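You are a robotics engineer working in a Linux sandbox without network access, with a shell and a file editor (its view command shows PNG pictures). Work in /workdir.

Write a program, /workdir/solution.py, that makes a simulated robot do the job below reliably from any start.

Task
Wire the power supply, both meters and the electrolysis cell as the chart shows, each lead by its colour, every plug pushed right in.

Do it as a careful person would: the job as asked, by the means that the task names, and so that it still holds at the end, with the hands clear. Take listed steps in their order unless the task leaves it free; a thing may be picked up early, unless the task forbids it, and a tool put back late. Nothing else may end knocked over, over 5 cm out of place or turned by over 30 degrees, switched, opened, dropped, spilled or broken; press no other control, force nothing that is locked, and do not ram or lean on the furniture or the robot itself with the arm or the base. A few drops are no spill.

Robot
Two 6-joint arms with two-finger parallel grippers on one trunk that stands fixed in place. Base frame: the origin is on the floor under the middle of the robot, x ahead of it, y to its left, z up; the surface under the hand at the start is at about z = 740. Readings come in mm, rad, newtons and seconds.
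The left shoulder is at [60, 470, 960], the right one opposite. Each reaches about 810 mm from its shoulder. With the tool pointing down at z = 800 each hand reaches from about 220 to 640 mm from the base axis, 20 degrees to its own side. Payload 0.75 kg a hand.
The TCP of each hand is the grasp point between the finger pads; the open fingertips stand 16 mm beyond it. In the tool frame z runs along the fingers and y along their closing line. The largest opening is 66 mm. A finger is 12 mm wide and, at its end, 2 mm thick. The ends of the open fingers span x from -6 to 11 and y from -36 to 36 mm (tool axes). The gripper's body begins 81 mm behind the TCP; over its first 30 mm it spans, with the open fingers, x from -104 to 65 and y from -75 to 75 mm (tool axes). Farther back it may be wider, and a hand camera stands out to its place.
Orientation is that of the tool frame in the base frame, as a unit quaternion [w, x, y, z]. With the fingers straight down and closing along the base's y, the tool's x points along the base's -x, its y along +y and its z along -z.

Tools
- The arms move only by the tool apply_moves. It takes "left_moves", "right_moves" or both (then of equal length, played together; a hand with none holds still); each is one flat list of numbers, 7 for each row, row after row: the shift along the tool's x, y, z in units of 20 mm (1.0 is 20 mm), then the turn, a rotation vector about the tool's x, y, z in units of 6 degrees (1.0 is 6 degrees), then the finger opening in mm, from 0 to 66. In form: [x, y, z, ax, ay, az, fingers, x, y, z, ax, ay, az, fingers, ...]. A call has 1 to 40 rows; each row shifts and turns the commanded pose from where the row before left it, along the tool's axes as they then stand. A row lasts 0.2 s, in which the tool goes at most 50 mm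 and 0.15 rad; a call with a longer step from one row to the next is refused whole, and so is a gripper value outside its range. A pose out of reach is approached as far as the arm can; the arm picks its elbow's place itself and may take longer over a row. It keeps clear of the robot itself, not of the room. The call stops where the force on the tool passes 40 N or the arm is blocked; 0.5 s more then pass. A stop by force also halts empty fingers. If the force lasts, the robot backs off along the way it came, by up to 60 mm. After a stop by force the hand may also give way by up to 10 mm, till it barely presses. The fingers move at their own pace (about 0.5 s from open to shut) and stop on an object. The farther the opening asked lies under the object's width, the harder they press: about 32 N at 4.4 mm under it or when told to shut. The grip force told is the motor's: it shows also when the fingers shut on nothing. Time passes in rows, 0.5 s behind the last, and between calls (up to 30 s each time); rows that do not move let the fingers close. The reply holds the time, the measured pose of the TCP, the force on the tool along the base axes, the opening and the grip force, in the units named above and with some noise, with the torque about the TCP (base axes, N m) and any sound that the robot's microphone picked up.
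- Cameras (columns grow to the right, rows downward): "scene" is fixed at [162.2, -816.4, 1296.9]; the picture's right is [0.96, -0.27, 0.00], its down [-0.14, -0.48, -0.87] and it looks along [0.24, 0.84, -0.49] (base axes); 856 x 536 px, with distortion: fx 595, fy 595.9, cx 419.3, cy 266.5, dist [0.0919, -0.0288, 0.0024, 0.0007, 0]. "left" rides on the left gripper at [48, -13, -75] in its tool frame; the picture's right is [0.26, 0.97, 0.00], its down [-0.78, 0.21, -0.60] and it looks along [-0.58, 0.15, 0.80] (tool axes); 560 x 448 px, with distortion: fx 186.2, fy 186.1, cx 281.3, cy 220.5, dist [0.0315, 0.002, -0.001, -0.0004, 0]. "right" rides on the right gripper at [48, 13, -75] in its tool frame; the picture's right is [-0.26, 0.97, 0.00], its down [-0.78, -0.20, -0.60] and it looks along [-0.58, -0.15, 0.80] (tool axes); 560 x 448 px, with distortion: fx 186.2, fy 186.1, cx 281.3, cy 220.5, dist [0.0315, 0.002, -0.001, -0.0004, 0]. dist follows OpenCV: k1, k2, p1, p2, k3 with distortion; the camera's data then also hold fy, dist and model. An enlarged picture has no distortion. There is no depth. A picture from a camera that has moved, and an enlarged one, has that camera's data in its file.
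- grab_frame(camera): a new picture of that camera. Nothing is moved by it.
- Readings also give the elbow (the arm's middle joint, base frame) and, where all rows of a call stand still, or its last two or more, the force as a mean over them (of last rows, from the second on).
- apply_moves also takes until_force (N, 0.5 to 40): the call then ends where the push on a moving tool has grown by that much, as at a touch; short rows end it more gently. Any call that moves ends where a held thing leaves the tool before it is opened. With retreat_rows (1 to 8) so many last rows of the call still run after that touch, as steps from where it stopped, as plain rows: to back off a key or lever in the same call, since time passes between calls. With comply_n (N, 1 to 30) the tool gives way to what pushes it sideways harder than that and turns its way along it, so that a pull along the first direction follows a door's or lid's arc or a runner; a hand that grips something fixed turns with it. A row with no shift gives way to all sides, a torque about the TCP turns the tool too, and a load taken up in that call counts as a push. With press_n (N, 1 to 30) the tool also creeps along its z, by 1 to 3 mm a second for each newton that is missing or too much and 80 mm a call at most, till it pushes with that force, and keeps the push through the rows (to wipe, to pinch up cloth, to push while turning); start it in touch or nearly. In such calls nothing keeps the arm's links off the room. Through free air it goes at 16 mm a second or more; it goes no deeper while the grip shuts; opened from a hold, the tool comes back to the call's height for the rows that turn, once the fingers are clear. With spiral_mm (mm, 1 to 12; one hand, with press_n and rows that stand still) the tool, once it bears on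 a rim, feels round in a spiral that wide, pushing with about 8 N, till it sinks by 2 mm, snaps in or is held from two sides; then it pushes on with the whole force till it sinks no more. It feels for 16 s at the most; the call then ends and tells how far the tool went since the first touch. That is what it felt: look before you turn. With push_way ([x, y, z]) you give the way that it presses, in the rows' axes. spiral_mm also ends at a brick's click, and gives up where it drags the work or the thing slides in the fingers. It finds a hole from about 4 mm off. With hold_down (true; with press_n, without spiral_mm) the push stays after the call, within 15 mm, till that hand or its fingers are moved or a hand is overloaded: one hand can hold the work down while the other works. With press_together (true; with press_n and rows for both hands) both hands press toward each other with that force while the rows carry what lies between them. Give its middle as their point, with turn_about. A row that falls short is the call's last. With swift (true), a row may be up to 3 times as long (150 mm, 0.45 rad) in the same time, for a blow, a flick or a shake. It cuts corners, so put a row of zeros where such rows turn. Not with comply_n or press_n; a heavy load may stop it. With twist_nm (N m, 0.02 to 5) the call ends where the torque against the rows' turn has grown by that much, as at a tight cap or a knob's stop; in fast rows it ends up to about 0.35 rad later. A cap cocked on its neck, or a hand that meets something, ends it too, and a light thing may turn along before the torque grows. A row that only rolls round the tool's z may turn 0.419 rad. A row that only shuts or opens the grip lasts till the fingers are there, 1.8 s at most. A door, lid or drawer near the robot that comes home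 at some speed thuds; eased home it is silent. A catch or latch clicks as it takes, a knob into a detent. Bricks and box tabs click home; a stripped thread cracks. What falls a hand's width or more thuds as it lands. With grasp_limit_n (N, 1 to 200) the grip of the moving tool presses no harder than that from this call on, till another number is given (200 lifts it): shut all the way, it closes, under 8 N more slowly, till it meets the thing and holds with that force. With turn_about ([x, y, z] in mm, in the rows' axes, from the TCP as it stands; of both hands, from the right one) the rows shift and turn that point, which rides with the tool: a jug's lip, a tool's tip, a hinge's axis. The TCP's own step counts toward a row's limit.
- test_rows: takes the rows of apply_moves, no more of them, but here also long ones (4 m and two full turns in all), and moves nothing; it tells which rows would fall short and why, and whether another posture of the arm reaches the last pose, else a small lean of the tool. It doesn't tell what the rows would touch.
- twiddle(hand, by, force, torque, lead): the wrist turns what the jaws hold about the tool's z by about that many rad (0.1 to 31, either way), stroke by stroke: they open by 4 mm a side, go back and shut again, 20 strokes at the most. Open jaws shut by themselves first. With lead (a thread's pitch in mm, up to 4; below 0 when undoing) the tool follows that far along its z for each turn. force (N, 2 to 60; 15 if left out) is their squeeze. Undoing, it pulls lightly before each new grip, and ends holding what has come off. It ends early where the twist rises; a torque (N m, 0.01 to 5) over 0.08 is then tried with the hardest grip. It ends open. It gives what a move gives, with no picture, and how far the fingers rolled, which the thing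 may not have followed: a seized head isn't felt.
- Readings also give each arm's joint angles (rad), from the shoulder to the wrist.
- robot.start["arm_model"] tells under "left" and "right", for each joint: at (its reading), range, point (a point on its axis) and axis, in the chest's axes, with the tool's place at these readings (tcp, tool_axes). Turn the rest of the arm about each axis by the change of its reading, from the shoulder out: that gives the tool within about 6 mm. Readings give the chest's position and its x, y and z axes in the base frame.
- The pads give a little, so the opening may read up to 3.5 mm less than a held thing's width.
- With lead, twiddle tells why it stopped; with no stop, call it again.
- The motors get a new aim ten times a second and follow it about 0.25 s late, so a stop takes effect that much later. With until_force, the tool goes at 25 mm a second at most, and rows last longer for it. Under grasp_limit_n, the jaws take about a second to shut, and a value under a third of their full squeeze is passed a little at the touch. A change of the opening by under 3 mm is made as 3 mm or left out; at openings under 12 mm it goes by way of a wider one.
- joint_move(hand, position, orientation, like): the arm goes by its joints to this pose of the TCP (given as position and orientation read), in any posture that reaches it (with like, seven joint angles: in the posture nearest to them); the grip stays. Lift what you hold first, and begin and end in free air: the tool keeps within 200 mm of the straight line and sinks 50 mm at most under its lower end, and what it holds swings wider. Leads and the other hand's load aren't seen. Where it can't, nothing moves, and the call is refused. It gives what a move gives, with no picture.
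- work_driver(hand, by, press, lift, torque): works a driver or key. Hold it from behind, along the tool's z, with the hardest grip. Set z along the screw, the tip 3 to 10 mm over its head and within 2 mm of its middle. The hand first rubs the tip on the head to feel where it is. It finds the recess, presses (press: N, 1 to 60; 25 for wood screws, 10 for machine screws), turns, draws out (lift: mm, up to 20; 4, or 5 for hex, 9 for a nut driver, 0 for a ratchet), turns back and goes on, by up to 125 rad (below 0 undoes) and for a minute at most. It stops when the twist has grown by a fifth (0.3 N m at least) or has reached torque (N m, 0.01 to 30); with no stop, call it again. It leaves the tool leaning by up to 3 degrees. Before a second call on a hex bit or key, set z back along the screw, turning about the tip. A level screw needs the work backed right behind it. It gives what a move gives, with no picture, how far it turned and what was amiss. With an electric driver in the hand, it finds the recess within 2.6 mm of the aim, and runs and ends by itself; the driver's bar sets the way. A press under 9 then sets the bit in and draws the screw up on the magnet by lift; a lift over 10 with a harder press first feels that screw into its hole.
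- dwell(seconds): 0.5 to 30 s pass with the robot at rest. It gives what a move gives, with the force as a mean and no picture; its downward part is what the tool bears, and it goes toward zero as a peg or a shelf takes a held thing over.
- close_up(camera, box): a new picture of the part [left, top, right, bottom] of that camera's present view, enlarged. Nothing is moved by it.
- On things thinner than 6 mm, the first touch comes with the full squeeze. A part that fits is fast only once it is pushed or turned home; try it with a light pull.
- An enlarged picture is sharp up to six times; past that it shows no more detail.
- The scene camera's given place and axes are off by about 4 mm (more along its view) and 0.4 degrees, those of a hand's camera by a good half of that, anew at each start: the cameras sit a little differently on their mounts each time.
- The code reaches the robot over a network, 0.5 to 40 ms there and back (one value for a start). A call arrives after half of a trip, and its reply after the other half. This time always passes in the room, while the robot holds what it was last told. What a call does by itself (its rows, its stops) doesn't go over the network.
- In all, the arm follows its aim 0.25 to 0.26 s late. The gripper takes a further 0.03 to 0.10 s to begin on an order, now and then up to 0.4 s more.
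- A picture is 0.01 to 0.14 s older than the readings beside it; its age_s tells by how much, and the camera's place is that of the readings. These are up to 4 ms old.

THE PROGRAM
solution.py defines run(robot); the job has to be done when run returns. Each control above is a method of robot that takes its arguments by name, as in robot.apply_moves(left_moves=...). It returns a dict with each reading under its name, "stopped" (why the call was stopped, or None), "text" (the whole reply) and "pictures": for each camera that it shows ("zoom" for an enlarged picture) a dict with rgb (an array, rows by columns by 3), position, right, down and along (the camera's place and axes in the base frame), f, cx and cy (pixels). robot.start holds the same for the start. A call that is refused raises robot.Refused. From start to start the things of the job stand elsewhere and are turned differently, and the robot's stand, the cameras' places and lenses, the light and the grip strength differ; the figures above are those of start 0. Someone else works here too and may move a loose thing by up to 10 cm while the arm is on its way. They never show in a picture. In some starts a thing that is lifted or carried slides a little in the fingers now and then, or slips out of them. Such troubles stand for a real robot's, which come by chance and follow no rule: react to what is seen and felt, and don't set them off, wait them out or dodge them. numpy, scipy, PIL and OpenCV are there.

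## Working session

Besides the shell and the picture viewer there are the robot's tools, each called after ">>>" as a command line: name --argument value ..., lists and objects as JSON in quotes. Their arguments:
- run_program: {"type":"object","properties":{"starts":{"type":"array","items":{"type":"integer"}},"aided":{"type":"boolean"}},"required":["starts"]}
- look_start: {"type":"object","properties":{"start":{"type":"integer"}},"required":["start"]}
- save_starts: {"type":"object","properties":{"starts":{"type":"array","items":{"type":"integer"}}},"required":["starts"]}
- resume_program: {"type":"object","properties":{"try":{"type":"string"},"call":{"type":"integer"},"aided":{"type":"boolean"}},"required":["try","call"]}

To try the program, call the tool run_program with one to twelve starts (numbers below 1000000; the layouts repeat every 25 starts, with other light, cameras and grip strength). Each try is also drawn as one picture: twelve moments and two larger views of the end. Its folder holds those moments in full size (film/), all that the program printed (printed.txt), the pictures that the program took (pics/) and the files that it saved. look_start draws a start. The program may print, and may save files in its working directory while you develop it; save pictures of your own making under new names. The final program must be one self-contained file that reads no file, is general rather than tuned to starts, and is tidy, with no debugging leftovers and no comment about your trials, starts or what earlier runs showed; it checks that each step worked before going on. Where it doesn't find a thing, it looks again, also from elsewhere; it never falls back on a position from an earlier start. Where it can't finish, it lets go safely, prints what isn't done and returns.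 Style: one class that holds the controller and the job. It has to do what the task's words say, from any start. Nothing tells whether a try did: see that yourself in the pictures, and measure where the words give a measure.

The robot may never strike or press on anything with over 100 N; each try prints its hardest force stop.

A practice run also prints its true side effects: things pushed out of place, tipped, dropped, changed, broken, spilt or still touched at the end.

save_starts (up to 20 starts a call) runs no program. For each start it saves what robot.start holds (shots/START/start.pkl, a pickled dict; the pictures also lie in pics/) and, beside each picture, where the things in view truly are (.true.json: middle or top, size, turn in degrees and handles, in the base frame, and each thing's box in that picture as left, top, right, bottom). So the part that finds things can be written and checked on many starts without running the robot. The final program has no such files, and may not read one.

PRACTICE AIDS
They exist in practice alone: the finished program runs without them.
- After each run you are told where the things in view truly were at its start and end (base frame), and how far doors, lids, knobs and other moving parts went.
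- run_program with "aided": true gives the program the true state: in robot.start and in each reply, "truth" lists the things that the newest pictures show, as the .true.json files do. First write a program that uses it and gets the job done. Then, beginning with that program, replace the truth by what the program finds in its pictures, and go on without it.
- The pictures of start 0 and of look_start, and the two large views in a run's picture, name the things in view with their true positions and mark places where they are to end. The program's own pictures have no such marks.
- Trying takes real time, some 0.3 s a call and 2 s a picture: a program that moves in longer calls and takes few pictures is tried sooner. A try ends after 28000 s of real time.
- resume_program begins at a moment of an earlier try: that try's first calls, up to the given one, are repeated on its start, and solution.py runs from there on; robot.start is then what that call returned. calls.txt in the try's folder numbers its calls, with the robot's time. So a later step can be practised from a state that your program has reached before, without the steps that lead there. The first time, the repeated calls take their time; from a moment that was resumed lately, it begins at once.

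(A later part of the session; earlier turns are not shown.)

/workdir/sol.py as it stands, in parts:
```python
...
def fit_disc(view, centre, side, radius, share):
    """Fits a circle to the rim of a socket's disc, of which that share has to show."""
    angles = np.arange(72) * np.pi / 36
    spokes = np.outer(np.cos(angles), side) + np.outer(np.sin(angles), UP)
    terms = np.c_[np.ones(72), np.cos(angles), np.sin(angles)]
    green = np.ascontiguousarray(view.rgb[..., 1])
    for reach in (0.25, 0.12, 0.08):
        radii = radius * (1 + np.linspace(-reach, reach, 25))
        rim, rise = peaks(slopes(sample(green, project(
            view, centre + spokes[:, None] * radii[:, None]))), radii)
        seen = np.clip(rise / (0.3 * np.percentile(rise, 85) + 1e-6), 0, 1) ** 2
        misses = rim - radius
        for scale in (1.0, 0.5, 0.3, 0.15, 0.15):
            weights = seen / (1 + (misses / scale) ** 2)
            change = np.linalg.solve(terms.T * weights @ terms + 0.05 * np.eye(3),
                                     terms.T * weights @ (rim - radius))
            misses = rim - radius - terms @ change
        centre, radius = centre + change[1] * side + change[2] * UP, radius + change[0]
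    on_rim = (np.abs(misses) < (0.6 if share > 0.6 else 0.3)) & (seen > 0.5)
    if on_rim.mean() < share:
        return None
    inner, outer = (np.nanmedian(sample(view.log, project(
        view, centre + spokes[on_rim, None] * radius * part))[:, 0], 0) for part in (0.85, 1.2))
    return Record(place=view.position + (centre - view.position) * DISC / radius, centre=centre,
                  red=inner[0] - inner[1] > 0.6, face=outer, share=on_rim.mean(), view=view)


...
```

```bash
    margin = normals * 1.3 * view.focus[0] / np.linalg.norm(plug[0] - view.position)
    image, trials = likeness(view.log, colour), []
    shifts = np.array(list(product(along, across, [0]))) @ axes_along(plug[1])
    for turn in np.radians(degrees):
        direction = varied(plug, np.array([0, 0, 0, np.tan(turn), 0]))[1]
        pixels = project(view, plug[0] + shifts[:, None] + points @ axes_along(direction))
        steps = np.nan_to_num(sample(image, pixels - margin) - sample(image, pixels + margin))
        scores = np.tanh(steps / 0.6).mean(1)
        trials.append((scores.max(), (plug[0] + shifts[scores.argmax()], direction)))
    return max(trials, key=lambda trial: trial[0])


def fit_plug(view, colour, expected, doubt, start=None, visible=None):
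    """Fits a plug's outline. Gives the plug and the share of the outline that lies on edges."""
    axes, plug = axes_along(expected[1]), start or expected
    change = np.r_[axes @ (plug[0] - expected[0]), axes[1:] @ plug[1] / (axes[0] @ plug[1])]
    scale = view.focus[0] / ((plug[0] - view.position) @ view.axes[:, 2])
    for reach, image in ((3.0, view.log), (2.0, view.log), (1.3, view.rgb), (1.0, view.rgb)):
        points, normals = outline(view, plug)
        if visible:
            keep = visible(points)
            points, normals = points[keep], normals[keep]
        pixels = plug_pixels(view, plug, points)
        offsets = np.linspace(-reach, reach, 25)
        profiles = sample(image, pixels[:, None] + normals[:, None] * offsets[:, None] * scale)
        edges, rise = peaks(-slopes(likeness(profiles, colour)), offsets)
        seen = np.clip(rise / (0.3 * np.percentile(rise, 75) + 1e-6), 0, 1) ** 2
        slope = np.array([((plug_pixels(view, varied(expected, change + step), points) - pixels)
                           * normals).sum(1) for step in np.eye(5) * 1e-3]).T / (1e-3 * scale)
        step = np.zeros(5)
        for spread in np.array([0.8, 0.4, 0.25, 0.15, 0.15]) * reach:
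            weights = seen / (1 + ((edges - slope @ step) / spread) ** 2) / 0.4 ** 2
            step = np.linalg.solve(slope.T * weights @ slope + np.diag(doubt ** -2.0),
                                   slope.T * weights @ edges - change / doubt ** 2)
        change = change + step
        plug = varied(expected, change)
    return plug, np.mean((np.abs(edges - slope @ step) < 0.2 + 0.6 / scale) & (seen > 0.3))


def find_plugs(view, colour, low, high, hidden):
    """The plugs of a colour that lie on the table between two corners, best first."""
    step = 1.5
    grid = np.meshgrid(np.arange(low[0], high[0], step), np.arange(low[1], high[1], step))
    points = np.stack([*grid, np.full(grid[0].shape, PLUG_Z)], -1)
    plane = sample(np.where(hidden, np.float32(np.nan), likeness(view.log, colour)),
                   project(view, points))
    shown = np.isfinite(plane)
    if shown.mean() < 0.02:
        return []
    plane[~shown] = np.median(plane[shown])
    y, x = np.mgrid[-12:13, -12:13] * step
    headings, scores = np.arange(15) * np.pi / 15, []
    for heading in headings:
        along, across = (x * way[0] + y * way[1] for way in axes_along(level(heading))[:2])
        bands = [(np.abs(along) < 13) & (np.abs(across - middle) < 1.6)
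                 for middle in (3, -3, 11, -11)]
        means = [cv2.filter2D(plane, -1, np.float32(band / band.sum())) for band in bands]
        scores.append(np.minimum(*means[:2]) - (means[2] + means[3]) / 2)
    score, found = np.max(scores, 0) * shown, []
    tops = zip(*np.nonzero((score > 0.15) & (score == maximum_filter(score, 9))))
    for top in sorted(tops, key=lambda top: -score[top])[:6]:
        way = level(headings[np.argmax([layer[top] for layer in scores])])
        contrast, start = max((best_start(view, colour, (points[top], way * sign),
                                          np.arange(-12, 16, 1.5), np.arange(-3, 3.1, 1),
                                          np.arange(-15, 16, 5)) for sign in (1, -1)),
                              key=lambda trial: trial[0])
        plug, share = fit_plug(view, colour, start, np.array([5, 5, 0.7, 0.3, 0.01]))
        if share > 0.5 and contrast > 0.15:
            found.append((share * contrast, plug))
    plugs = []
    for quality, plug in sorted(found, key=lambda item: -item[0]):
        if all(np.linalg.norm(plug[0] - other[0]) > 11 for other in plugs):
            plugs.append(plug)
    return plugs


class Wiring:
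    """Controls the two arms and does the job."""

    def __init__(self, robot):
        self.robot, self.reading = robot, robot.start
        # The filter's state: (x, y, heading) of each device's face, then each hand's error.
        self.slots = {name: slice(3 * index, 3 * index + 3) for index, name in enumerate(DEVICES)}
        self.state = np.zeros(30)
        self.doubt = np.diag(np.r_[np.zeros(12), HAND_DOUBT, HAND_DOUBT] ** 2)
        self.located = set()
        self.arms = [self.make_arm("left", 1, slice(12, 21)), self.make_arm("right", -1, slice(21, 30))]
        self.loose = {colour: [] for colour in CHART}
        self.plugged = {}

    # ---------------------------------------------------------------- arms

    def make_arm(self, name, side, slot):
        start = self.robot.start
        model, camera = start["arm_model"][name], start["pictures"][name]
        chest, turn = np.array(start["chest position"]), np.array(start["chest axes"])
        home = np.array(model["at"])[JOINTS]
        position, axes = self.read_pose(name)
        arm = Record(
            name=name, side=side, slot=slot, home=home, joints=home, grip=WIDE, travelled=0.0,
            limits=np.array(model["range"])[JOINTS], axes=unit(np.array(model["axis"])[JOINTS] @ turn),
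            points=chest + np.array(model["point"])[JOINTS] @ turn, tool=(position, axes),
            command=(position, axes), lag={1: FRICTION_LAG.copy(), -1: -FRICTION_LAG}, held=None,
            parked=False, pad=PAD.copy())
        arm.camera = self.mounted(arm, camera)
        return arm

    def read_pose(self, name):
        real, *vector = unit(np.array(self.reading[name + "_orientation"]))
        size = np.linalg.norm(vector)
        return (np.array(self.reading[name + "_position"], float),
                rotation(np.array(vector) / size * 2 * np.arctan2(size, real)))

    def pose(self, arm):
        return corrected(*forward(arm, arm.joints), self.state[arm.slot])

    def joints_for(self, arm, pose, seed=None):
        return inverse(arm, pose, arm.home if seed is None else seed, self.state[arm.slot])

    def strain(self, arm, *poses):
        """How awkward the poses are for the arm; infinite where it can't take one of them."""
        worst = 0.0
        for pose in poses:
            joints = self.joints_for(arm, pose)
            if joints is None or self.collides(pose):
                return np.inf
            room = np.minimum(joints - arm.limits[:, 0], arm.limits[:, 1] - joints).min()
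            if room < 0.06 or joints[2] < 0.33 or joints[4] < 0.14 or abs(joints[3]) > 1.8:
                return np.inf
            worst = max(worst, 3 * (0.4 - joints[4]), 2 * (0.7 - joints[2]), 4 * (0.2 - room))
        return worst

    def collides(self, pose, margin=4.0):
        points = pose[0] + HAND_POINTS @ pose[1].T
        for name in self.located:
            origin, axes = self.face(name)
            behind, left, height = ((points - origin) @ axes.T).T
            for front, back, half, top in DEVICES[name].solids:
                if np.any((behind > front - margin) & (behind < back + margin)
                          & (np.abs(left) < half + margin) & (height < top + margin)):
                    return True
        return False

    def play(self, arm, commands, **options):
        """Sends the arm through the commanded poses. Tells whether it ran to the end."""
        rows, last = [], arm.command
        for command in commands:
            for pose in poses_between(last, command, 48, 0.14):
                rows.append((pose, [*(last[1].T @ (pose[0] - last[0]) / 20),
                                    *(np.degrees(turn_of(last[1].T @ pose[1])) / 6), arm.grip]))
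                last = pose
        arm.parked, self.heard = False, ""
        for first in range(0, len(rows), 40):
            batch = rows[first:first + 40]
            before = self.read_pose(arm.name)
            numbers = [float(number) for _, row in batch for number in row]
            self.reading = self.robot.apply_moves(**{arm.name + "_moves": numbers}, **options)
            self.heard += self.reading["text"]
            now = self.read_pose(arm.name)
            read = np.array(self.reading[arm.name + "_joint angles"])[JOINTS]
            joints = inverse(arm, now, read)
            arm.joints = read if joints is None else joints
            arm.travelled += (np.linalg.norm(now[0] - before[0])
                              + 200 * np.linalg.norm(turn_of(now[1] @ before[1].T)))
            if self.reading["stopped"] or "out of reach" in self.reading["text"]:
                arm.command = now
                return False
            arm.command = batch[-1][0]
        return True

    def move(self, arm, *goals, step=35.0, learn=True):
        """Takes the hand to the goals in straight lines, leading each joint by its friction."""
        joints, start, commands = arm.joints, self.pose(arm), []
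        for goal in goals:
            for pose in poses_between(start, goal, step, 0.11):
                before, joints = joints, self.joints_for(arm, pose, joints)
                if joints is None:
                    raise Trouble(f"the {arm.name} arm can't get there")
                way = np.sign(joints - before) * (np.abs(joints - before) > 4e-4)
                lead = (arm.lag[1] * (1 + way) + arm.lag[-1] * (1 - way)) / 2
                if not commands:
                    commands.append(forward(arm, before + lead)[:2])
                commands.append(forward(arm, joints + lead)[:2])
            start = goal
        if not self.play(arm, commands):
            raise Trouble(f"the {arm.name} arm was stopped")
        if learn:
            lag = np.clip(joints + lead - arm.joints, -0.05, 0.05)
            for sign in (1, -1):
                arm.lag[sign][way == sign] = lag[way == sign]

    def settle(self, arm, goal, tolerance, point=PAD, across=np.eye(3), tries=3):
        """Corrects the hand till a point of it is where the goal has it."""
        for _ in range(tries):
            position, axes = self.pose(arm)
            if np.linalg.norm(across @ (goal[0] - position + (goal[1] - axes) @ point)) < tolerance:
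                break
            self.move(arm, goal)

    def travel(self, arm, goal):
        """Takes the hand to a pose by a way above the leads and in front of the devices."""
        for other in self.arms:
            if other is not arm and not other.parked:
                self.park(other)
        self.move(arm, *self.detour(self.pose(arm), goal), goal)

    def detour(self, start, goal):
        if np.linalg.norm((goal[0] - start[0])[:2]) < 30:
            return []
        low, high = sorted((start[0][1], goal[0][1]))
        faces = [self.face(name)[0] for name in self.located]
        front = min([x for x, y, _ in faces if low - 140 < y < high + 140], default=np.inf) - 75
        return [(np.array([min(x, front), y, max(z, TABLE + 85)]), axes)
                for (x, y, z), axes in (start, goal)]

    def park(self, arm):
        goal = np.array([300, 380 * arm.side, TABLE + 240]), hand_axes(10)
        self.move(arm, *self.detour(self.pose(arm), goal), goal, step=45)
        arm.parked = True

    def set_grip(self, arm, opening):
        arm.grip = opening
        self.play(arm, [arm.command] * 3)

    def width(self, arm):
        return self.reading[arm.name + "_gripper_width"]

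    # ---------------------------------------------------------------- seeing

    def mounted(self, arm, picture):
        """A picture's camera in the tool's axes."""
        position, axes = self.read_pose(arm.name)
        frame = np.array([picture[key] for key in ("right", "down", "along")]).T
        return Record(position=axes.T @ (picture["position"] - position),
                      axes=rotation(turn_of(axes.T @ frame)),
                      focus=np.array([picture["f"], picture.get("fy", picture["f"])]),
                      centre=np.array([picture["cx"], picture["cy"]]), size=picture["rgb"].shape[1::-1])

    @staticmethod
    def placed(camera, pose):
        view = Record(**vars(camera))
        view.position, view.axes = pose[0] + pose[1] @ camera.position, pose[1] @ camera.axes
        view.mount = camera
        return view

    def photo(self, arm, box):
        picture = self.robot.close_up(camera=arm.name, box=[int(edge) for edge in box])["pictures"]["zoom"]
        camera = self.mounted(arm, picture)
        camera.rgb = cv2.GaussianBlur(picture["rgb"].astype(np.float32), (0, 0), 0.9)
        camera.log = np.log(camera.rgb + 10)
        return self.placed(camera, self.pose(arm))

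    def look_at(self, arm, points, margin):
        """An enlarged picture that shows the points and a margin round them."""
        view = self.placed(arm.camera, self.pose(arm))
        corners = np.array(points)[:, None] + margin * np.vstack([np.eye(3), -np.eye(3)])
        pixels, size = project(view, corners.reshape(-1, 3)), np.array(view.size)
        half = size / 2 * np.clip((np.ptp(pixels, axis=0) / size).max(), 1 / 6, 0.8)
        middle = np.clip((pixels.min(0) + pixels.max(0)) / 2, half, size - half)
        return self.photo(arm, np.r_[middle - half, middle + half])

    # ---------------------------------------------------------------- devices

    def face(self, name, state=None):
        """The foot of a device's face, and its axes: inward, left, up."""
        x, y, heading = (self.state if state is None else state)[self.slots[name]]
        return np.array([x, y, TABLE]), axes_along(level(heading))

    def socket(self, socket, state=None):
        origin, axes = self.face(socket[0], state)
        offset = DEVICES[socket[0]].sockets[socket[1]][0]
        return origin + offset * axes[1] + (SOCKET_Z - TABLE) * UP, axes[0]

    def plug_at(self, socket, depth):
        """A plug on a socket's axis with its pin that deep in."""
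        mouth, inward = self.socket(socket)
        return mouth + (depth - TIP) * inward, inward

    def loosen(self, name, *spread):
        slot = self.slots[name]
        self.doubt[slot, slot] += np.diag(np.square(spread))

    def absorb(self, arm, discs):
        """Updates the devices' places and the hand's error by the discs seen from this pose."""
        fading = np.ones(30)
        fading[arm.slot] = np.exp(-(arm.travelled + 15) / 400 * (HAND_DRIFT / HAND_DOUBT) ** 2)
        arm.travelled = 0.0
        self.doubt *= np.outer(fading, fading)
        self.doubt[arm.slot, arm.slot] += np.diag((1 - fading[arm.slot] ** 2) * HAND_DOUBT ** 2)
        reading, sights = forward(arm, arm.joints), []
        for socket, disc in discs.items():
            sight = (disc.place - disc.view.position) @ disc.view.axes
            distance, ray = np.linalg.norm(sight), unit(sight)
            spread = np.array([0.012 / disc.share, 0.0012, 0.0012]) * distance
            across = unit(np.cross(ray, [0, 1, 0]))
            sights.append((socket, disc.view.mount, sight,
                           np.array([ray, across, np.cross(ray, across)]) / spread[:, None]))

        def misses(state):
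            position, axes = corrected(*reading, state[arm.slot])
            return np.concatenate([
                weight @ (((self.socket(socket, state)[0] - position) @ axes - mount.position)
                          @ mount.axes - sight) for socket, mount, sight, weight in sights])

        state = self.state
        for round_ in range(5):
            miss = misses(state)
            slope = np.array([misses(state + step) - miss for step in np.eye(30) * 1e-5]).T / 1e-5
            noise = np.diag(1 + (miss / 3) ** 2 * (round_ > 1))
            gain = self.doubt @ slope.T @ np.linalg.inv(slope @ self.doubt @ slope.T + noise)
            state = self.state + gain @ (slope @ (state - self.state) - miss)
        self.state = state
        self.doubt -= gain @ slope @ self.doubt
        self.doubt = (self.doubt + self.doubt.T) / 2

    def survey_from(self, arm, y, heading, depth):
        self.travel(arm, (np.array([depth - 205, y, TABLE + 185]), hand_axes(38, heading)))
        width, height = arm.camera.size
        discs = []
        for left in (0, width / 4, width / 2):
            view = self.photo(arm, [left, 0, left + width / 2, height / 2 + 20])
            origin = np.array([depth, y, SOCKET_Z])
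            for disc in find_discs(view, origin, np.array([0, 1.0, 0]), (380, 60),
                                   (7.5, 8.4, 9.5, 10.7, 12), 0.7):
                if all(np.linalg.norm(disc.centre - other.centre) > DISC for other in discs):
                    discs.append(disc)
        named = name_discs(discs)
        for name in {name for name, _ in named}:
            middle = np.mean([disc.place for socket, disc in named.items() if socket[0] == name], 0)
            if name not in self.located:
                self.state[self.slots[name]] = middle[0], middle[1], 0
                self.loosen(name, 100, 100, 0.15)
                self.located.add(name)
        if named:
            self.absorb(arm, named)

    def survey(self):
        """Finds the devices, and with them what each hand's readings are off by."""
        for arm in self.arms:
            for y, heading in ((230, 0.25), (120, -0.25), (10, 0.1)):
                faces = [self.face(name)[0][0] for name in self.located]
                self.survey_from(arm, y * arm.side, heading * arm.side, np.mean(faces or [520]))
        missing = [name for name in DEVICES if name not in self.located]
        if missing:
            raise Trouble("not found: " + ", ".join(missing))

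    def sight_sockets(self, arm, sockets, reach, share):
        """Looks at sockets of one device where they are expected. Gives those that were seen."""
        view = self.look_at(arm, [self.socket(socket)[0] for socket in sockets], reach + 14)
        side, seen = self.face(sockets[0][0])[1][1], {}
        for socket in sockets:
            mouth = self.socket(socket)[0]
            discs = [disc for disc in find_discs(view, mouth, side, (reach, reach), (8.8, DISC, 10.2), share)
                     if disc.red == DEVICES[socket[0]].sockets[socket[1]][1]
                     and np.linalg.norm(disc.place - mouth) < 2 * reach + 10]
            if discs:
                seen[socket] = max(discs, key=lambda disc: disc.share)
        if seen:
            self.absorb(arm, seen)
        return seen

    # ---------------------------------------------------------------- loose plugs

    def hidden(self, view):
        """The pixels that show the fingers, a device or a plug that is in."""
        mask = np.zeros(view.size[::-1], np.uint8)
        solids = []
        for name in self.located:
            origin, axes = self.face(name)
            solids += [origin + np.array(list(product((front - 2, back), (-half - 3, half + 3), (0, top)))) @ axes
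                       for front, back, half, top in DEVICES[name].solids]
        for socket in self.plugged:
            middle, inward = self.plug_at(socket, PIN)
            solids.append(middle + PLUG_SURFACE * [1, 1.3, 1.3] @ axes_along(inward))
        for solid in solids:
            if ((solid - view.position) @ view.axes[:, 2]).min() > 10:
                cv2.fillConvexPoly(mask, cv2.convexHull(project(view, solid).astype(np.int32)), 1)
        rows, columns = np.indices(mask.shape)
        rays = np.dstack([(np.dstack([columns, rows]) - view.centre) / view.focus,
                          np.ones(mask.shape)]) @ view.mount.axes.T
        return (mask > 0) | (rays[..., 0] < -0.45 * rays[..., 2])

    def overview(self, arm, x, y, colours):
        """Looks down on the table round a place and notes the plugs that lie there."""
        self.travel(arm, (np.array([x - 80, y, TABLE + 230]), hand_axes(15)))
        low, high = np.array([x - 130, y - 170]), np.array([x + 130, y + 170])
        view = self.look_at(arm, [[x + dx, y + dy, PLUG_Z] for dx, dy in product((-110, 110), (-150, 150))], 10)
        hidden = self.hidden(view)
        for colour in colours:
            found = find_plugs(view, colour, low, high, hidden)[:2]
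            kept = [plug for plug in self.loose[colour]
                    if all(np.linalg.norm(plug[0] - new[0]) > 25 for new in found)]
            self.loose[colour] = (found + kept)[:2]

    def search(self, colour, sockets):
        """Looks for as many loose plugs of a colour as there are open sockets."""
        mouths = [self.socket(socket)[0] for socket in sockets]
        likely = [plug[0][1] for plug in self.loose[colour]] or [mouth[1] + 40 for mouth in mouths]
        if np.ptp(likely) < 180:
            likely = [np.mean(likely)]
        others = sorted(range(-400, 501, 150), key=lambda y: min(abs(y - near) for near in likely))
        front = np.mean([self.face(name)[0][0] for name in DEVICES])
        self.loose[colour] = []
        for x, y in [(front - 105, y) for y in likely + others] + [(front - 170, y) for y in others]:
            self.overview(self.arms[int(y < 0)], x, y, [colour])
            if len(self.loose[colour]) >= len(sockets):
                break
        if not self.loose[colour]:
            raise Trouble(f"no loose {colour} plug is to be seen")
        return self.loose[colour][:len(sockets)]

    # ---------------------------------------------------------------- planning

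    @staticmethod
    def grasp_pose(plug, tilt, pad=PAD, back=0.0, above=0.0):
        axes = hand_axes(tilt, heading_of(plug[1]))
        return plug[0] + (HANDLE - back) * plug[1] + above * UP - axes @ pad, axes

    @staticmethod
    def carrying(held, plug, roll=0.0):
        """The hand's pose that brings a plug, held so in the tool's axes, to the given place."""
        left = unit(np.array([0, 1, 0]) - held[1][1] * held[1])
        in_hand = np.array([held[1], left, np.cross(held[1], left)])
        axes = rotation(-plug[1] * np.radians(roll)) @ axes_along(plug[1]).T @ in_hand
        return plug[0] - axes @ held[0], axes

    @staticmethod
    def held_at(tilt):
        direction = hand_axes(tilt)[0]
        return PAD - HANDLE * direction, direction

    def plan_roll(self, arm, held, socket):
        """The cost and the roll about the plug with which the arm reaches a socket best."""
        options = []
        for roll in np.array([0, 10, 20, 30, 40]) * arm.side:
            poses = [self.carrying(held, self.plug_at(socket, depth), roll) for depth in (-40, PIN)]
            beyond = self.joints_for(arm, self.carrying(held, self.plug_at(socket, PIN + 18), roll))
            if beyond is not None and beyond[2] > 0.3 and beyond[1] < arm.limits[1, 1] - 0.04:
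                options.append((self.strain(arm, *poses) + abs(roll) / 40, roll))
                if options[-1][0] <= (abs(roll) + 10) / 40:
                    break
        return min(options, default=(np.inf, 0))

    def grasp_strain(self, arm, plug, tilt):
        return self.strain(arm, self.grasp_pose(plug, tilt), self.grasp_pose(plug, tilt, back=12, above=38))

    def plan(self, plug, socket):
        """The arm and tilt that serve to take a plug and to push it in, or None."""
        options = []
        for arm, tilt in product(self.arms, (15, 20, 25, 30, 38)):
            cost = self.grasp_strain(arm, plug, tilt) + abs(tilt - 27) / 40
            if np.isfinite(cost):
                cost += self.plan_roll(arm, self.held_at(tilt), socket)[0]
            if np.isfinite(cost):
                options.append((cost, arm, tilt))
        return min(options, key=lambda option: option[0])[1:] if options else None

    def plan_relay(self, plug, socket):
        """An arm, tilt and place for laying a plug where it can be taken to its socket."""
        mouth = self.socket(socket)[0]
        others = [other[0] for plugs in self.loose.values() for other in plugs if other is not plug]
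        spots = [np.array([mouth[0] - back, y, PLUG_Z]) for back in (100, 130, 160)
                 for y in np.linspace(plug[0][1], mouth[1], 7)]
        spots.sort(key=lambda spot: np.linalg.norm(spot - plug[0]) + 5 * sum(
            max(0, 45 - np.linalg.norm((spot - other) * [0.5, 1, 0])) for other in others))
        heading = heading_of(plug[1])
        ahead = level(heading - np.clip(heading, -1.6, 1.6))
        for spot in spots:
            if not all(self.plan((spot + [0, dy, 0], level(0)), socket) for dy in (-15, 15)):
                continue
            for tilt, sign, arm in product((25, 12, 0), (1, -1), self.arms):
                ends = [(plug[0] + HANDLE * (1 - sign) * plug[1], plug[1] * sign),
                        (spot + HANDLE * (1 - sign) * ahead, ahead * sign)]
                if max(self.grasp_strain(arm, end, tilt) for end in ends) < np.inf:
                    return arm, tilt, sign, ends[1]
        raise Trouble("a plug lies where no hand can take it")

    # ---------------------------------------------------------------- handling

    def take(self, arm, colour, plug, tilt, sign=1):
        """Picks a plug up from the table; with sign -1 the hand faces the plug's other way."""
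        def pose(**offsets):
            facing = plug[0] + HANDLE * (1 - sign) * plug[1], plug[1] * sign
            return self.grasp_pose(facing, tilt, arm.pad, **offsets)

        arm.grip = OPEN
        for _ in range(4):
            self.travel(arm, pose(back=12, above=38))
            view = self.look_at(arm, [plug[0]], 42)
            found = find_plugs(view, colour, plug[0] - 50, plug[0] + 50, self.hidden(view))
            if not found:
                raise Trouble(f"the {colour} plug isn't where it was")
            before, plug = plug, min(found, key=lambda other: np.linalg.norm(other[0] - plug[0]))
            if np.linalg.norm(plug[0] - before[0]) < 12 and plug[1] @ before[1] > 0.98:
                break
        if not np.isfinite(self.strain(arm, pose())):
            raise Trouble(f"the {colour} plug can't be taken this way")
        self.move(arm, pose(above=14), step=15)
        self.settle(arm, pose(above=13), 1.5, across=np.eye(3)[:2])
        self.move(arm, pose(above=-4), step=5, learn=False)
        self.set_grip(arm, 0.0)
        position, axes = self.pose(arm)
        if not 8.5 < self.width(arm) < 12.5:
            raise Trouble(f"the fingers didn't close on the {colour} plug alone")
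        direction = axes.T @ level(heading_of(np.cross(axes[:, 1], UP))) * sign
        arm.held = arm.pad - HANDLE * direction, direction
        self.move(arm, (position + 6 * UP, axes), (position + 22 * UP - 10 * plug[1] * sign, axes), step=10)

    def check_held(self, arm):
        if self.width(arm) < 7:
            raise Trouble("the plug slipped out of the fingers")

    def sight_held(self, arm, colour):
        """Measures how the plug sits in the fingers."""
        self.check_held(arm)
        position, axes = self.pose(arm)
        plug = position + axes @ arm.held[0], axes @ arm.held[1]
        view = self.look_at(arm, [plug[0] - 27 * plug[1], plug[0] + 20 * plug[1]], 10)
        near = np.sign(arm.camera.position[1])

        def visible(points):
            return (points[:, 0] < -17) | ((points[:, 0] > 3) & (points[:, 1] * near < 2))

        start = best_start(view, colour, plug, np.arange(-8, 8.1, 1), np.arange(-3, 3.1, 0.75), [0])[1]
        plug, share = fit_plug(view, colour, plug, np.array([3, 2, 2, 0.015, 0.03]), start, visible)
        if share > 0.4:
            arm.held = axes.T @ (plug[0] - position), axes.T @ plug[1]
            arm.pad[1] = arm.held[0][1]

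    def lay_down(self, arm, plug, tilt):
        self.travel(arm, self.grasp_pose(plug, tilt, arm.pad, above=30))
        self.move(arm, self.grasp_pose(plug, tilt, arm.pad, above=1), step=8, learn=False)
        self.let_go(arm)

    def let_go(self, arm):
        self.set_grip(arm, OPEN)
        arm.held = None
        position, axes = self.pose(arm)
        self.move(arm, (position - 20 * axes[:, 2], axes), (position - 45 * axes[:, 2], axes), step=12)

    def depth(self, arm, socket):
        """How far the held plug's pin is in the socket, by the readings."""
        position, axes = self.pose(arm)
        mouth, inward = self.socket(socket)
        return (position + axes @ (arm.held[0] + TIP * arm.held[1]) - mouth) @ inward

    def insert(self, arm, colour, socket):
        """Brings the held plug to a socket and pushes it home."""
        cost, roll = self.plan_roll(arm, arm.held, socket)
        if not np.isfinite(cost):
            raise Trouble("the socket is out of this arm's reach")

        def pose(depth, above=0.0):
            middle, inward = self.plug_at(socket, depth)
            return self.carrying(arm.held, (middle + above * UP, inward), roll)

        name, index = socket
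        neighbours = [(name, other) for other in range(len(DEVICES[name].sockets)) if abs(other - index) < 2]
        self.travel(arm, pose(-35, 45))
        self.check_held(arm)
        if not self.sight_sockets(arm, neighbours, 16, 0.3):
            raise Trouble(f"the sockets of the {name} aren't where they were")
        self.move(arm, pose(-30), pose(-12), step=12)
        self.sight_held(arm, colour)
        self.sight_sockets(arm, [socket], 5, 0.15)
        across = axes_along(self.socket(socket)[1])[1:]
        self.move(arm, pose(-3), step=3)
        self.sight_sockets(arm, [socket], 3, 0.15)
        self.settle(arm, pose(-3), 0.6, arm.held[0] + TIP * arm.held[1], across, 5)
        self.move(arm, pose(8), step=3, learn=False)
        entered = self.depth(arm, socket) > 3
        home = entered and self.push(arm, socket, pose)
        self.loosen(name, 8, 3, 0.04)
        return home

    def push(self, arm, socket, pose):
        """Pushes along the socket, rocking the plug so that it can't jam, till it snaps in."""
        axes = axes_along(self.socket(socket)[1])
        for force, rock in ((16, 3), (22, 5), (25, 7), (27, 8)):
            depth = self.depth(arm, socket)
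            joints = self.joints_for(arm, pose(depth + 3), arm.joints)
            position, _, jacobian = forward(arm, joints)
            way = np.sign(np.linalg.solve(jacobian, np.r_[axes[0], 0, 0, 0]))
            lead = (arm.lag[1] * (1 + way) + arm.lag[-1] * (1 - way)) / 2
            lever = pose(0)[1] @ (arm.held[0] + 15 * arm.held[1])
            loads = [(0.5 * force, 0, 0), (force, 0, 0)]
            loads += [(force, rock * np.sin(angle), rock * np.cos(angle)) for angle in np.arange(8) * np.pi / 4]
            loads += [(force, 0, 0), (0.5 * force, 0, 0), (0.2 * force, 0, 0)]
            commands = []
            for load in np.array(loads) @ axes:
                torques = jacobian.T @ np.r_[load, np.cross(lever, load)]
                commands.append(forward(arm, joints + lead + torques / STIFFNESS)[:2])
            self.play(arm, commands)
            if "snap" in self.heard:
                break
        home = "snap" in self.heard
        self.move(arm, self.pose(arm), learn=False)
        return home

    def check_plugged(self, arm, colour, socket):
        """Looks how deep the plug is in."""
        name, index = socket
        neighbours = [(name, other) for other in range(len(DEVICES[name].sockets)) if abs(other - index) < 2]
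        self.sight_sockets(arm, neighbours, 16, 0.3)
        home = self.plug_at(socket, PIN)
        view = self.look_at(arm, [home[0]], 32)
        start = best_start(view, colour, home, np.arange(-14, 4.1, 1), np.arange(-2, 2.1, 1), [0])[1]
        plug, share = fit_plug(view, colour, home, np.array([8, 1, 0.3, 0.03, 0.01]), start)
        return PIN + (plug[0] - home[0]) @ home[1], share

    # ---------------------------------------------------------------- the job

    def choose(self, plugs, sockets):
        """The plug and socket to join next, so that the lead is neither crossed nor squeezed."""
        mouths = [self.socket(socket)[0] for socket in sockets]
        if len(plugs) < 2:
            return plugs[0], sockets[np.argmin([np.linalg.norm(mouth - plugs[0][0]) for mouth in mouths])]
        plugs = sorted(plugs, key=lambda plug: -plug[0][1])
        ideal = np.linalg.norm(plugs[0][0] - plugs[1][0]) + 40
        first = np.argmin([abs(np.linalg.norm(mouths[end] - plugs[1 - end][0]) - ideal) for end in (0, 1)])
        return plugs[first], sockets[first]

    def wire_one(self, colour, sockets):
        plug, socket = self.choose(self.search(colour, sockets), sockets)
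        way = self.plan(plug, socket)
        if way is None:
            arm, tilt, sign, spot = self.plan_relay(plug, socket)
            self.take(arm, colour, plug, tilt, sign)
            self.lay_down(arm, spot, tilt)
            self.loose[colour] = [spot if other is plug else other for other in self.loose[colour]]
            return
        arm, tilt = way
        self.take(arm, colour, plug, tilt)
        self.sight_held(arm, colour)
        self.loose[colour] = [other for other in self.loose[colour] if other is not plug]
        for _ in range(3):
            if self.insert(arm, colour, socket):
                self.let_go(arm)
                self.plugged[socket] = colour
                self.check_plugged(arm, colour, socket)
                return
            position, axes = self.pose(arm)
            self.move(arm, (position - 30 * self.socket(socket)[1], axes), step=5, learn=False)
        raise Trouble(f"the {colour} plug didn't go home")

    def recover(self):
        """Lays down what a hand still holds, and opens the fingers."""
        for arm in self.arms:
            if arm.grip < OPEN:
                position, axes = self.pose(arm)
                if self.width(arm) > 7 and position[2] > TABLE + 30:
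                    self.lay_down(arm, (np.array([position[0] - 60, position[1], PLUG_Z]), level(0)), 20)
                else:
                    self.let_go(arm)

    def run(self):
        try:
            self.survey()
            for colour, sockets in CHART.items():
                for _ in range(6):
                    unwired = [socket for socket in sockets if socket not in self.plugged]
                    if not unwired:
                        break
                    try:
                        self.wire_one(colour, unwired)
                    except Trouble as trouble:
                        print(f"Trying again: {trouble}.")
                        self.recover()
            for arm in self.arms:
                self.park(arm)
        except Trouble as trouble:
            print(f"Stopped: {trouble}.")
        for colour, sockets in CHART.items():
            for name, index in sockets:
                if (name, index) not in self.plugged:
                    print(f"Not done: the {colour} lead isn't in socket {index + 1} of the {name}.")


def run(robot):
    Wiring(robot).run()
E
cat > dev/wrap.py <<'E'


# ======== dev logging ========
import pickle as _pk, time as _tm, sys as _sys, traceback as _tb
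np.set_printoptions(precision=1, suppress=True, linewidth=220)
_LOG=[]; _OUT=[None]; _TRUTH={}; _W=[None]
def _P(*a):
    if _OUT[0] is None: _OUT[0]=open('log.txt','w')
    print(*a,file=_OUT[0],flush=True)
class _Rec:
    def __init__(s,r): s._r=r; s.start=r.start; s.Refused=getattr(r,'Refused',Exception); s.n=0; _LOG.append(('start',{},_strip(r.start)))
    def __getattr__(s,name):
        def f(**k):
            o=getattr(s._r,name)(**k); s.n+=1; _LOG.append((name,k,_strip(o))); _TRUTH['now']=o.get('truth') or []
            for t in _TRUTH['now']:
                if 'plug' not in t['name']: _TRUTH[t['name']]=t
            if o.get('stopped'): _P('   STOPPED',s.n,o['stopped'])
            if name=='apply_moves':
                x=[l for l in o['text'].split('\n') if not l.startswith(('left_','right_','chest','clock','left joints','right joints')) and l.strip()]
                if x: _P('   TEXT',s.n,x)
            return o
        return f
def _strip(o): return {k:({c:{a:b for a,b in p.items() if a!='rgb'} for c,p in v.items()} if k=='pictures' else v) for k,v in o.items()}
def _pl(p): return f"{p[0]} h{np.degrees(heading_of(p[1])):.1f} p{np.degrees(np.arcsin(p[1][2])):.1f}"
def _tp(colour,near):
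    T=[t for t in _TRUTH.get('now',[]) if t['name']==colour+' plug']
    if not T: return ''
    t=min(T,key=lambda t:np.linalg.norm(np.array(t['centre'])-near)); return f"true {t['centre']} h{(t['yaw']+270)%360-180:.0f} p{t['tilt']-90}"
def _held(w,arm):
    p,R=w.pose(arm); return p+R@arm.held[0],R@arm.held[1]
def _tip(w,arm,so):
    m,a=_held(w,arm); s,i=w.socket(so); return axes_along(i)@(m+TIP*a-s)
def _wrap(name,after=None,before=None):
    f=getattr(Wiring,name)
    def g(w,*a,**k):
        b=before(w,*a,**k) if before else None
        try: r=f(w,*a,**k)
        except Trouble as e:
            if name=='wire_one': _P(f'[{w.robot.n}] TROUBLE',e)
            raise
        t=after(w,r,b,*a,**k) if after else None
        if t: _P(f"[{w.robot.n} {w.reading['clock']:.0f}s] {name}",t)
        return r
    setattr(Wiring,name,g)
def _dev(w): return ' '.join(f"{n[:3]} {w.state[s][0]:.1f},{w.state[s][1]:.1f},{np.degrees(w.state[s][2]):.1f}" for n,s in w.slots.items())
def _tdev(n):
    t=_TRUTH.get({'supply':'power supply','cell':'electrolysis cell'}.get(n,n))
    if not t: return ''
    h=np.radians(t['yaw']+90); return f"true {np.array(t['centre'][:2])-60*level(h)[:2]} {t['yaw']+90:.0f}"
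def _err(w,arm): return f"t{w.state[arm.slot][:3]} w{np.degrees(forward(arm,arm.joints)[2][3:]@w.state[arm.slot][3:])}"
_wrap('survey_from',lambda w,r,b,arm,*a:f"{arm.name} {_dev(w)} {_err(w,arm)}")
_wrap('search',lambda w,r,b,c,s:f"{c} "+' | '.join(_pl(p)+' '+_tp(c,p[0]) for p in r))
_wrap('plan_relay',lambda w,r,b,*a:f"{r[0].name} tilt {r[1]} sign {r[2]} {_pl(r[3])}")
_wrap('take',lambda w,r,b,arm,c,p,tilt,sign=1:f"{arm.name} {c} tilt {tilt} width {w.width(arm)} grip {w.reading[arm.name+'_finger_force']}")
_wrap('set_grip',lambda w,r,b,arm,o:f"{o} pad {w.pose(arm)[0]+w.pose(arm)[1]@PAD} F {w.reading[arm.name+'_ft_force']}" if o==0 else None)
_wrap('sight_held',lambda w,r,b,arm,c:f"{_pl(_held(w,arm))} {_tp(c,_held(w,arm)[0])} change {arm.held[0]-b[0]} {np.degrees(np.cross(b[1],arm.held[1]))}",lambda w,arm,c:arm.held)
_wrap('sight_sockets',lambda w,r,b,arm,so,*a:f"{[(s[1],round(float(d.share),2)) for s,d in r.items()]} moved {w.state[w.slots[so[0][0]]]*[1,1,57.3]-b[0]} hand {w.state[arm.slot][:3]-b[1]} now {w.state[w.slots[so[0][0]]]*[1,1,57.3]} {_tdev(so[0][0])} {_err(w,arm)}",lambda w,arm,so,*a:(w.state[w.slots[so[0][0]]]*[1,1,57.3],w.state[arm.slot][:3].copy()))
_wrap('insert',lambda w,r,b,arm,c,so:f"{c} {so} -> {r} roll {b}",lambda w,arm,c,so:(_TRUTH.update(so=so,c=c),w.plan_roll(arm,arm.held,so)[1])[1])
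_wrap('check_plugged',lambda w,r,b,arm,c,so:f"{np.round(r,2)} {_tp(c,w.socket(so)[0])}")
def _play(w,r,b,arm,*a,**k):
    if arm.held is not None and 'so' in _TRUTH and np.linalg.norm(_tip(w,arm,_TRUTH['so']))<45:
        return f"tip {_tip(w,arm,_TRUTH['so'])} F {w.reading[arm.name+'_ft_force']} w {w.width(arm)} {_tp(_TRUTH['c'],_held(w,arm)[0])} {_tdev(_TRUTH['so'][0])}"
_wrap('play',_play); _wrap('wire_one')
def run(robot):
    r=_Rec(robot); t=_tm.time()
    try: w=Wiring(r); w.run(); _P('END',len(w.plugged),'real',round(_tm.time()-t))
    except Exception: _P(_tb.format_exc()); print('CRASH')
    finally: _pk.dump(_LOG,open('log.pkl','wb'))
E
cat > dev/mk.sh <<'E'
cd /workdir; cat sol.py dev/wrap.py > solution.py; python3 -m py_compile solution.py
E
sh dev/mk.sh
cat > dev/t5.py <<'E'
import sys,pickle,time; sys.path[:0]=['/workdir','/workdir/dev']
from sol import *; from ba import truth
np.set_printoptions(precision=1, suppress=True, linewidth=220)
for s in (0,2,7):
    L=pickle.load(open(f'runs/004_start{s}/log.pkl','rb')); T=truth(s); n=0
    xf=[t for t in T if t['name']=='ammeter'][0]['centre'][0]-60; t0=time.time(); out=[]
    for nm,tag,k,o in L:
        if nm=='close_up':
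            p=o['pictures']['zoom']; n+=1
            if n%3: continue
            rgb=cv2.GaussianBlur(p['rgb'].astype(np.float32),(0,0),0.9)
            v=Record(position=p['position'],axes=rotation(turn_of(np.array([p['right'],p['down'],p['along']]).T)),focus=np.array([p['f']]*2),centre=np.array([p['cx'],p['cy']]),rgb=rgb,log=np.log(rgb+10))
            D=find_discs(v,np.array([xf,v.position[1],SOCKET_Z]),np.array([0,1.,0]),(380,60),(7.5,8.4,9.5,10.7,12),0.7)
            out.append(f"{len(D)}:"+''.join(sorted({a[0][0] for a in name_discs(D)})))
    print(s,' '.join(out),time.time()-t0)
E
python3 dev/t5.py
```

```text
0 5:c 2:s 6:ac 6:s 6: 4:s 5:c 5: 2:v 5:c 2:v 5: 5:v 5:a 3: 3:a 9.461400270462036
2 5:a 6: 5:c 7: 5: 7:s 4:c 5: 2:v 6: 2:v 3:a 6:cv 4:a 3: 3: 9.18651270866394
7 5:c 4: 7:c 5:s 6: 5: 4:c 7:s 1: 7: 4:v 5: 6:cv 5: 4: 3: 8.144779920578003
```

```bash
cd /workdir; sed -i 's|            out.append(f"{len(D)}|            if n%9==0 or n==15: print("  ",[(int(d.centre[1]),int(d.centre[2]),"r" if d.red else "b",int(d.place[0]),round(float(d.share),1)) for d in sorted(D,key=lambda d:-d.centre[1])])\n&|' dev/t5.py; python3 dev/t5.py
```

```text
   [(107, 774, 'r', 537, 1.0), (59, 773, 'b', 535, 0.8), (-34, 774, 'r', 541, 1.0), (-71, 776, 'r', 544, 1.0), (-118, 778, 'b', 552, 1.0), (-154, 780, 'b', 552, 1.0)]
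   [(108, 771, 'r', 540, 1.0), (85, 815, 'b', 676, 0.8), (61, 770, 'b', 537, 1.0), (-33, 771, 'r', 534, 1.0), (-72, 773, 'r', 536, 1.0), (-122, 775, 'b', 541, 1.0)]
   [(303, 760, 'b', 529, 1.0), (257, 760, 'r', 525, 1.0), (106, 771, 'r', 541, 1.0), (84, 815, 'b', 688, 0.8)]
   [(-259, 772, 'r', 531, 1.0), (-308, 773, 'b', 532, 1.0)]
   [(143, 766, 'r', 524, 1.0), (119, 814, 'b', 633, 0.8), (94, 766, 'b', 523, 1.0), (-10, 766, 'r', 513, 1.0), (-55, 768, 'r', 518, 1.0)]
   [(-63, 782, 'r', 541, 0.9), (-114, 782, 'b', 549, 1.0), (-152, 782, 'b', 552, 1.0)]
0 5:c 2:s 6:ac 6:s 6: 4:s 5:c 5: 2:v 5:c 2:v 5: 5:v 5:a 3: 3:a 10.036697626113892
   [(207, 765, 'r', 474, 1.0), (56, 771, 'r', 478, 1.0), (15, 773, 'r', 479, 1.0), (-36, 775, 'b', 481, 1.0), (-76, 777, 'b', 480, 1.0)]
   [(212, 761, 'r', 475, 1.0), (188, 809, 'b', 597, 0.7), (162, 764, 'b', 475, 0.7), (59, 768, 'r', 478, 1.0), (19, 770, 'r', 479, 1.0)]
   [(459, 806, 'b', 599, 1.0), (444, 806, 'b', 592, 0.9), (425, 808, 'b', 598, 0.8), (416, 741, 'b', 450, 0.9), (364, 745, 'r', 455, 1.0), (209, 758, 'r', 474, 1.0), (186, 806, 'b', 597, 0.8)]
   [(-173, 762, 'r', 470, 1.0), (-224, 762, 'b', 474, 1.0)]
   [(191, 777, 'r', 500, 1.0), (146, 775, 'b', 497, 1.0), (49, 771, 'r', 489, 1.0)]
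   [(17, 760, 'r', 484, 1.0), (-35, 759, 'b', 485, 1.0), (-187, 750, 'r', 501, 1.0)]
2 5:a 6: 5:c 7: 5: 7:s 4:c 5: 2:v 6: 2:v 3:a 6:cv 4:a 3: 3: 10.779514789581299
   [(76, 761, 'r', 519, 1.0), (53, 808, 'b', 637, 0.7), (30, 764, 'b', 531, 1.0), (-54, 773, 'r', 548, 1.0), (-88, 774, 'r', 550, 1.0), (-133, 775, 'b', 561, 1.0), (-167, 776, 'b', 562, 1.0)]
   [(77, 748, 'r', 508, 1.0), (50, 796, 'b', 630, 0.8), (27, 750, 'b', 516, 1.0), (-69, 757, 'r', 531, 1.0), (-107, 757, 'r', 533, 1.0), (-156, 758, 'b', 539, 1.0)]
   [(247, 753, 'b', 528, 1.0), (203, 753, 'r', 517, 1.0), (80, 745, 'r', 502, 1.0), (53, 793, 'b', 645, 0.8), (29, 747, 'b', 512, 1.0)]
   [(-311, 781, 'r', 530, 1.0)]
   [(86, 767, 'r', 502, 0.8), (61, 816, 'b', 593, 0.9), (31, 772, 'b', 510, 1.0), (-78, 784, 'r', 535, 1.0), (-116, 786, 'r', 538, 1.0)]
   [(-102, 792, 'r', 553, 0.9), (-148, 793, 'b', 562, 1.0), (-281, 716, 'b', 649, 0.8), (-369, 747, 'b', 560, 0.8)]
7 5:c 4: 7:c 5:s 6: 5: 4:c 7:s 1: 7: 4:v 5: 6:cv 5: 4: 3: 11.061548709869385
```

```bash
cd /workdir; python3 - <<'E'
s=open('sol.py').read()
s=s.replace("""    terms = np.c_[np.ones(72), np.cos(angles), np.sin(angles)]
""","""    terms = np.c_[np.ones(72), np.cos(angles), np.sin(angles), np.cos(2 * angles), np.sin(2 * angles)]
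    restraint = np.diag([0.05] * 3 + [20 * (1 - share) ** 3] * 2)
""")
s=s.replace("for reach in (0.25, 0.12, 0.08):","for reach in (0.25, 0.2, 0.18):")
s=s.replace("radii = radius * (1 + np.linspace(-reach, reach, 25))","radii = radius * (1 + np.linspace(-reach, reach, 31))")
s=s.replace("terms + 0.05 * np.eye(3),","terms + restraint,")
s=s.replace("(np.abs(misses) < (0.6 if share > 0.6 else 0.3))","(np.abs(misses) < 0.3)")
s=s.replace("((3.0, view.log), (2.0, view.log), (1.3, view.rgb), (1.0, view.rgb))","((3.0, view.log), (2.0, view.log), (1.5, view.rgb), (2.0, view.rgb))")
s=s.replace("np.array([0.8, 0.4, 0.25, 0.15, 0.15]) * reach","(1.5, 0.8, 0.4, 0.25, 0.25)")
open('sol.py','w').write(s)
E
python3 dev/t5.py | grep -v '^   \[.*1.0)\]$'
```

```text
   [(303, 760, 'b', 528, 0.7), (257, 760, 'r', 525, 0.9), (107, 771, 'r', 542, 0.9)]
   [(-63, 782, 'r', 542, 0.8), (-114, 782, 'b', 549, 0.9), (-152, 782, 'b', 552, 0.8)]
0 5:c 2:s 6:ac 3:s 5:a 3:s 4:c 4:a 2:v 5:c 2:v 4:a 5:v 5:a 3: 3:a 14.664947986602783
   [(17, 760, 'r', 483, 1.0), (-35, 759, 'b', 484, 0.9)]
2 5:a 4: 5:c 4:s 3: 3:s 4:c 4:a 2:v 5:a 2:v 3:a 6:cv 4:a 2: 2: 12.093673467636108
7 5: 2:s 6:c 4:s 5: 4:s 5:c 6:s 1: 5:c 2:v 4: 6:cv 5: 2: 3: 10.970558166503906
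```

```bash
cd /workdir; sh dev/mk.sh
```

```text
(no output)
```

>>> run_program --starts '[0]' --aided true

```text
start 0: the program ran to its end; ended at 617 s after 393 calls; force stops 7, the hardest at 50 N; side effects: none; picture: runs/013_start0/film.png
truly, at the start (base frame, mm): red lead middle [359.0, 265.0, 743.0]; red plug middle [449.0, 325.0, 746.0], turned -84.0 degrees; red plug middle [460.0, 226.0, 746.0], turned -84.0 degrees; yellow lead middle [334.0, 39.0, 743.0]; yellow plug middle [429.0, 93.0, 746.0], turned -88.0 degrees; yellow plug middle [432.0, -7.0, 746.0], turned -88.0 degrees; black lead middle [311.0, -18.0, 742.0]; black plug middle [460.0, 176.0, 746.0], turned -90.0 degrees; black plug middle [458.0, -214.0, 746.0], turned -90.0 degrees; green lead middle [351.0, -84.0, 743.0]; green plug middle [458.0, -44.0, 746.0], turned -99.0 degrees; green plug middle [442.0, -153.0, 746.0], turned -99.0 degrees; blue lead middle [380.0, -316.0, 743.0]; blue plug middle [487.0, -295.0, 746.0], turned -106.0 degrees; blue plug middle [459.0, -391.0, 746.0], turned -106.0 degrees; ammeter middle [592.0, 77.0, 801.0], turned -94.0 degrees
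truly, at the end (base frame, mm): red lead middle [367.0, 256.0, 743.0]; red plug middle [458.0, 288.0, 746.0], turned -101.0 degrees; red plug middle [468.0, 216.0, 746.0], turned -90.0 degrees; yellow lead middle [322.0, 15.0, 744.0]; yellow plug middle [398.0, 65.0, 746.0], turned -90.0 degrees; yellow plug middle [437.0, -20.0, 746.0], turned -92.0 degrees; black lead middle [311.0, -18.0, 742.0]; black plug middle [460.0, 176.0, 746.0], turned -90.0 degrees; black plug middle [458.0, -214.0, 746.0], turned -90.0 degrees; green lead middle [351.0, -84.0, 743.0]; green plug middle [458.0, -44.0, 746.0], turned -99.0 degrees; green plug middle [442.0, -153.0, 746.0], turned -99.0 degrees; blue lead middle [371.0, -260.0, 752.0]; blue plug middle [493.0, -281.0, 746.0], turned -117.0 degrees; blue plug middle [392.0, -354.0, 750.0], turned -129.0 degrees; power supply middle [596.0, 263.0, 796.0], turned -90.0 degrees
Trying again: the sockets of the voltmeter aren't where they were.
Trying again: the blue plug isn't where it was.
Trying again: the blue plug isn't where it was.
Trying again: the blue plug isn't where it was.
Trying again: the blue plug isn't where it was.
Trying again: the blue plug isn't where it was.
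Trying again: the green plug isn't where it was.
Trying again: the green plug isn't where it was.
Trying again: the green plug isn't where it was.
Trying again: the green plug isn't where it was.
Trying again: the green plug isn't where it was.
Trying again: the green plug isn't where it was.
Trying again: the sockets of the ammeter aren't where they were.
Trying again: the sockets of the ammeter aren't where they were.
Trying again: the sockets of the ammeter aren't where they were.
Trying again: the sockets of the ammeter aren't where they were.
Trying again: the fingers didn't close on the yellow plug alone.
Trying again: the sockets of the ammeter aren't where they were.
Trying again: the fingers didn't close on the red plug alone.
Trying again: the fingers didn't close on the red plug alone.
Trying again: the fingers didn't close on the red plug alone.
Trying again: the left arm was stopped.
Trying again: the red plug isn't where it was.
Trying again: the red plug isn't where it was.
Trying again: the black plug isn't where it was.
Trying again: the black plug isn't where it was.
Trying again: the black plug isn't where it was.
Trying again: the black plug isn't where it was.
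Trying again: the black plug isn't where it was.
Trying again: the black plug isn't where it was.
Not done: the blue lead isn't in socket 4 of the cell.
Not done: the blue lead isn't in socket 2 of the voltmeter.
Not done: the green lead isn't in socket 2 of the cell.
Not done: the green lead isn't in socket 1 of the voltmeter.
Not done: the yellow lead isn't in socket 2 of the ammeter.
Not done: the yellow lead isn't in socket 1 of the cell.
Not done: the red lead isn't in socket 2 of the supply.
Not done: the red lead isn't in socket 1 of the ammeter.
Not done: the black lead isn't in socket 1 of the supply.
Not done: the black lead isn't in socket 3 of the cell.
```

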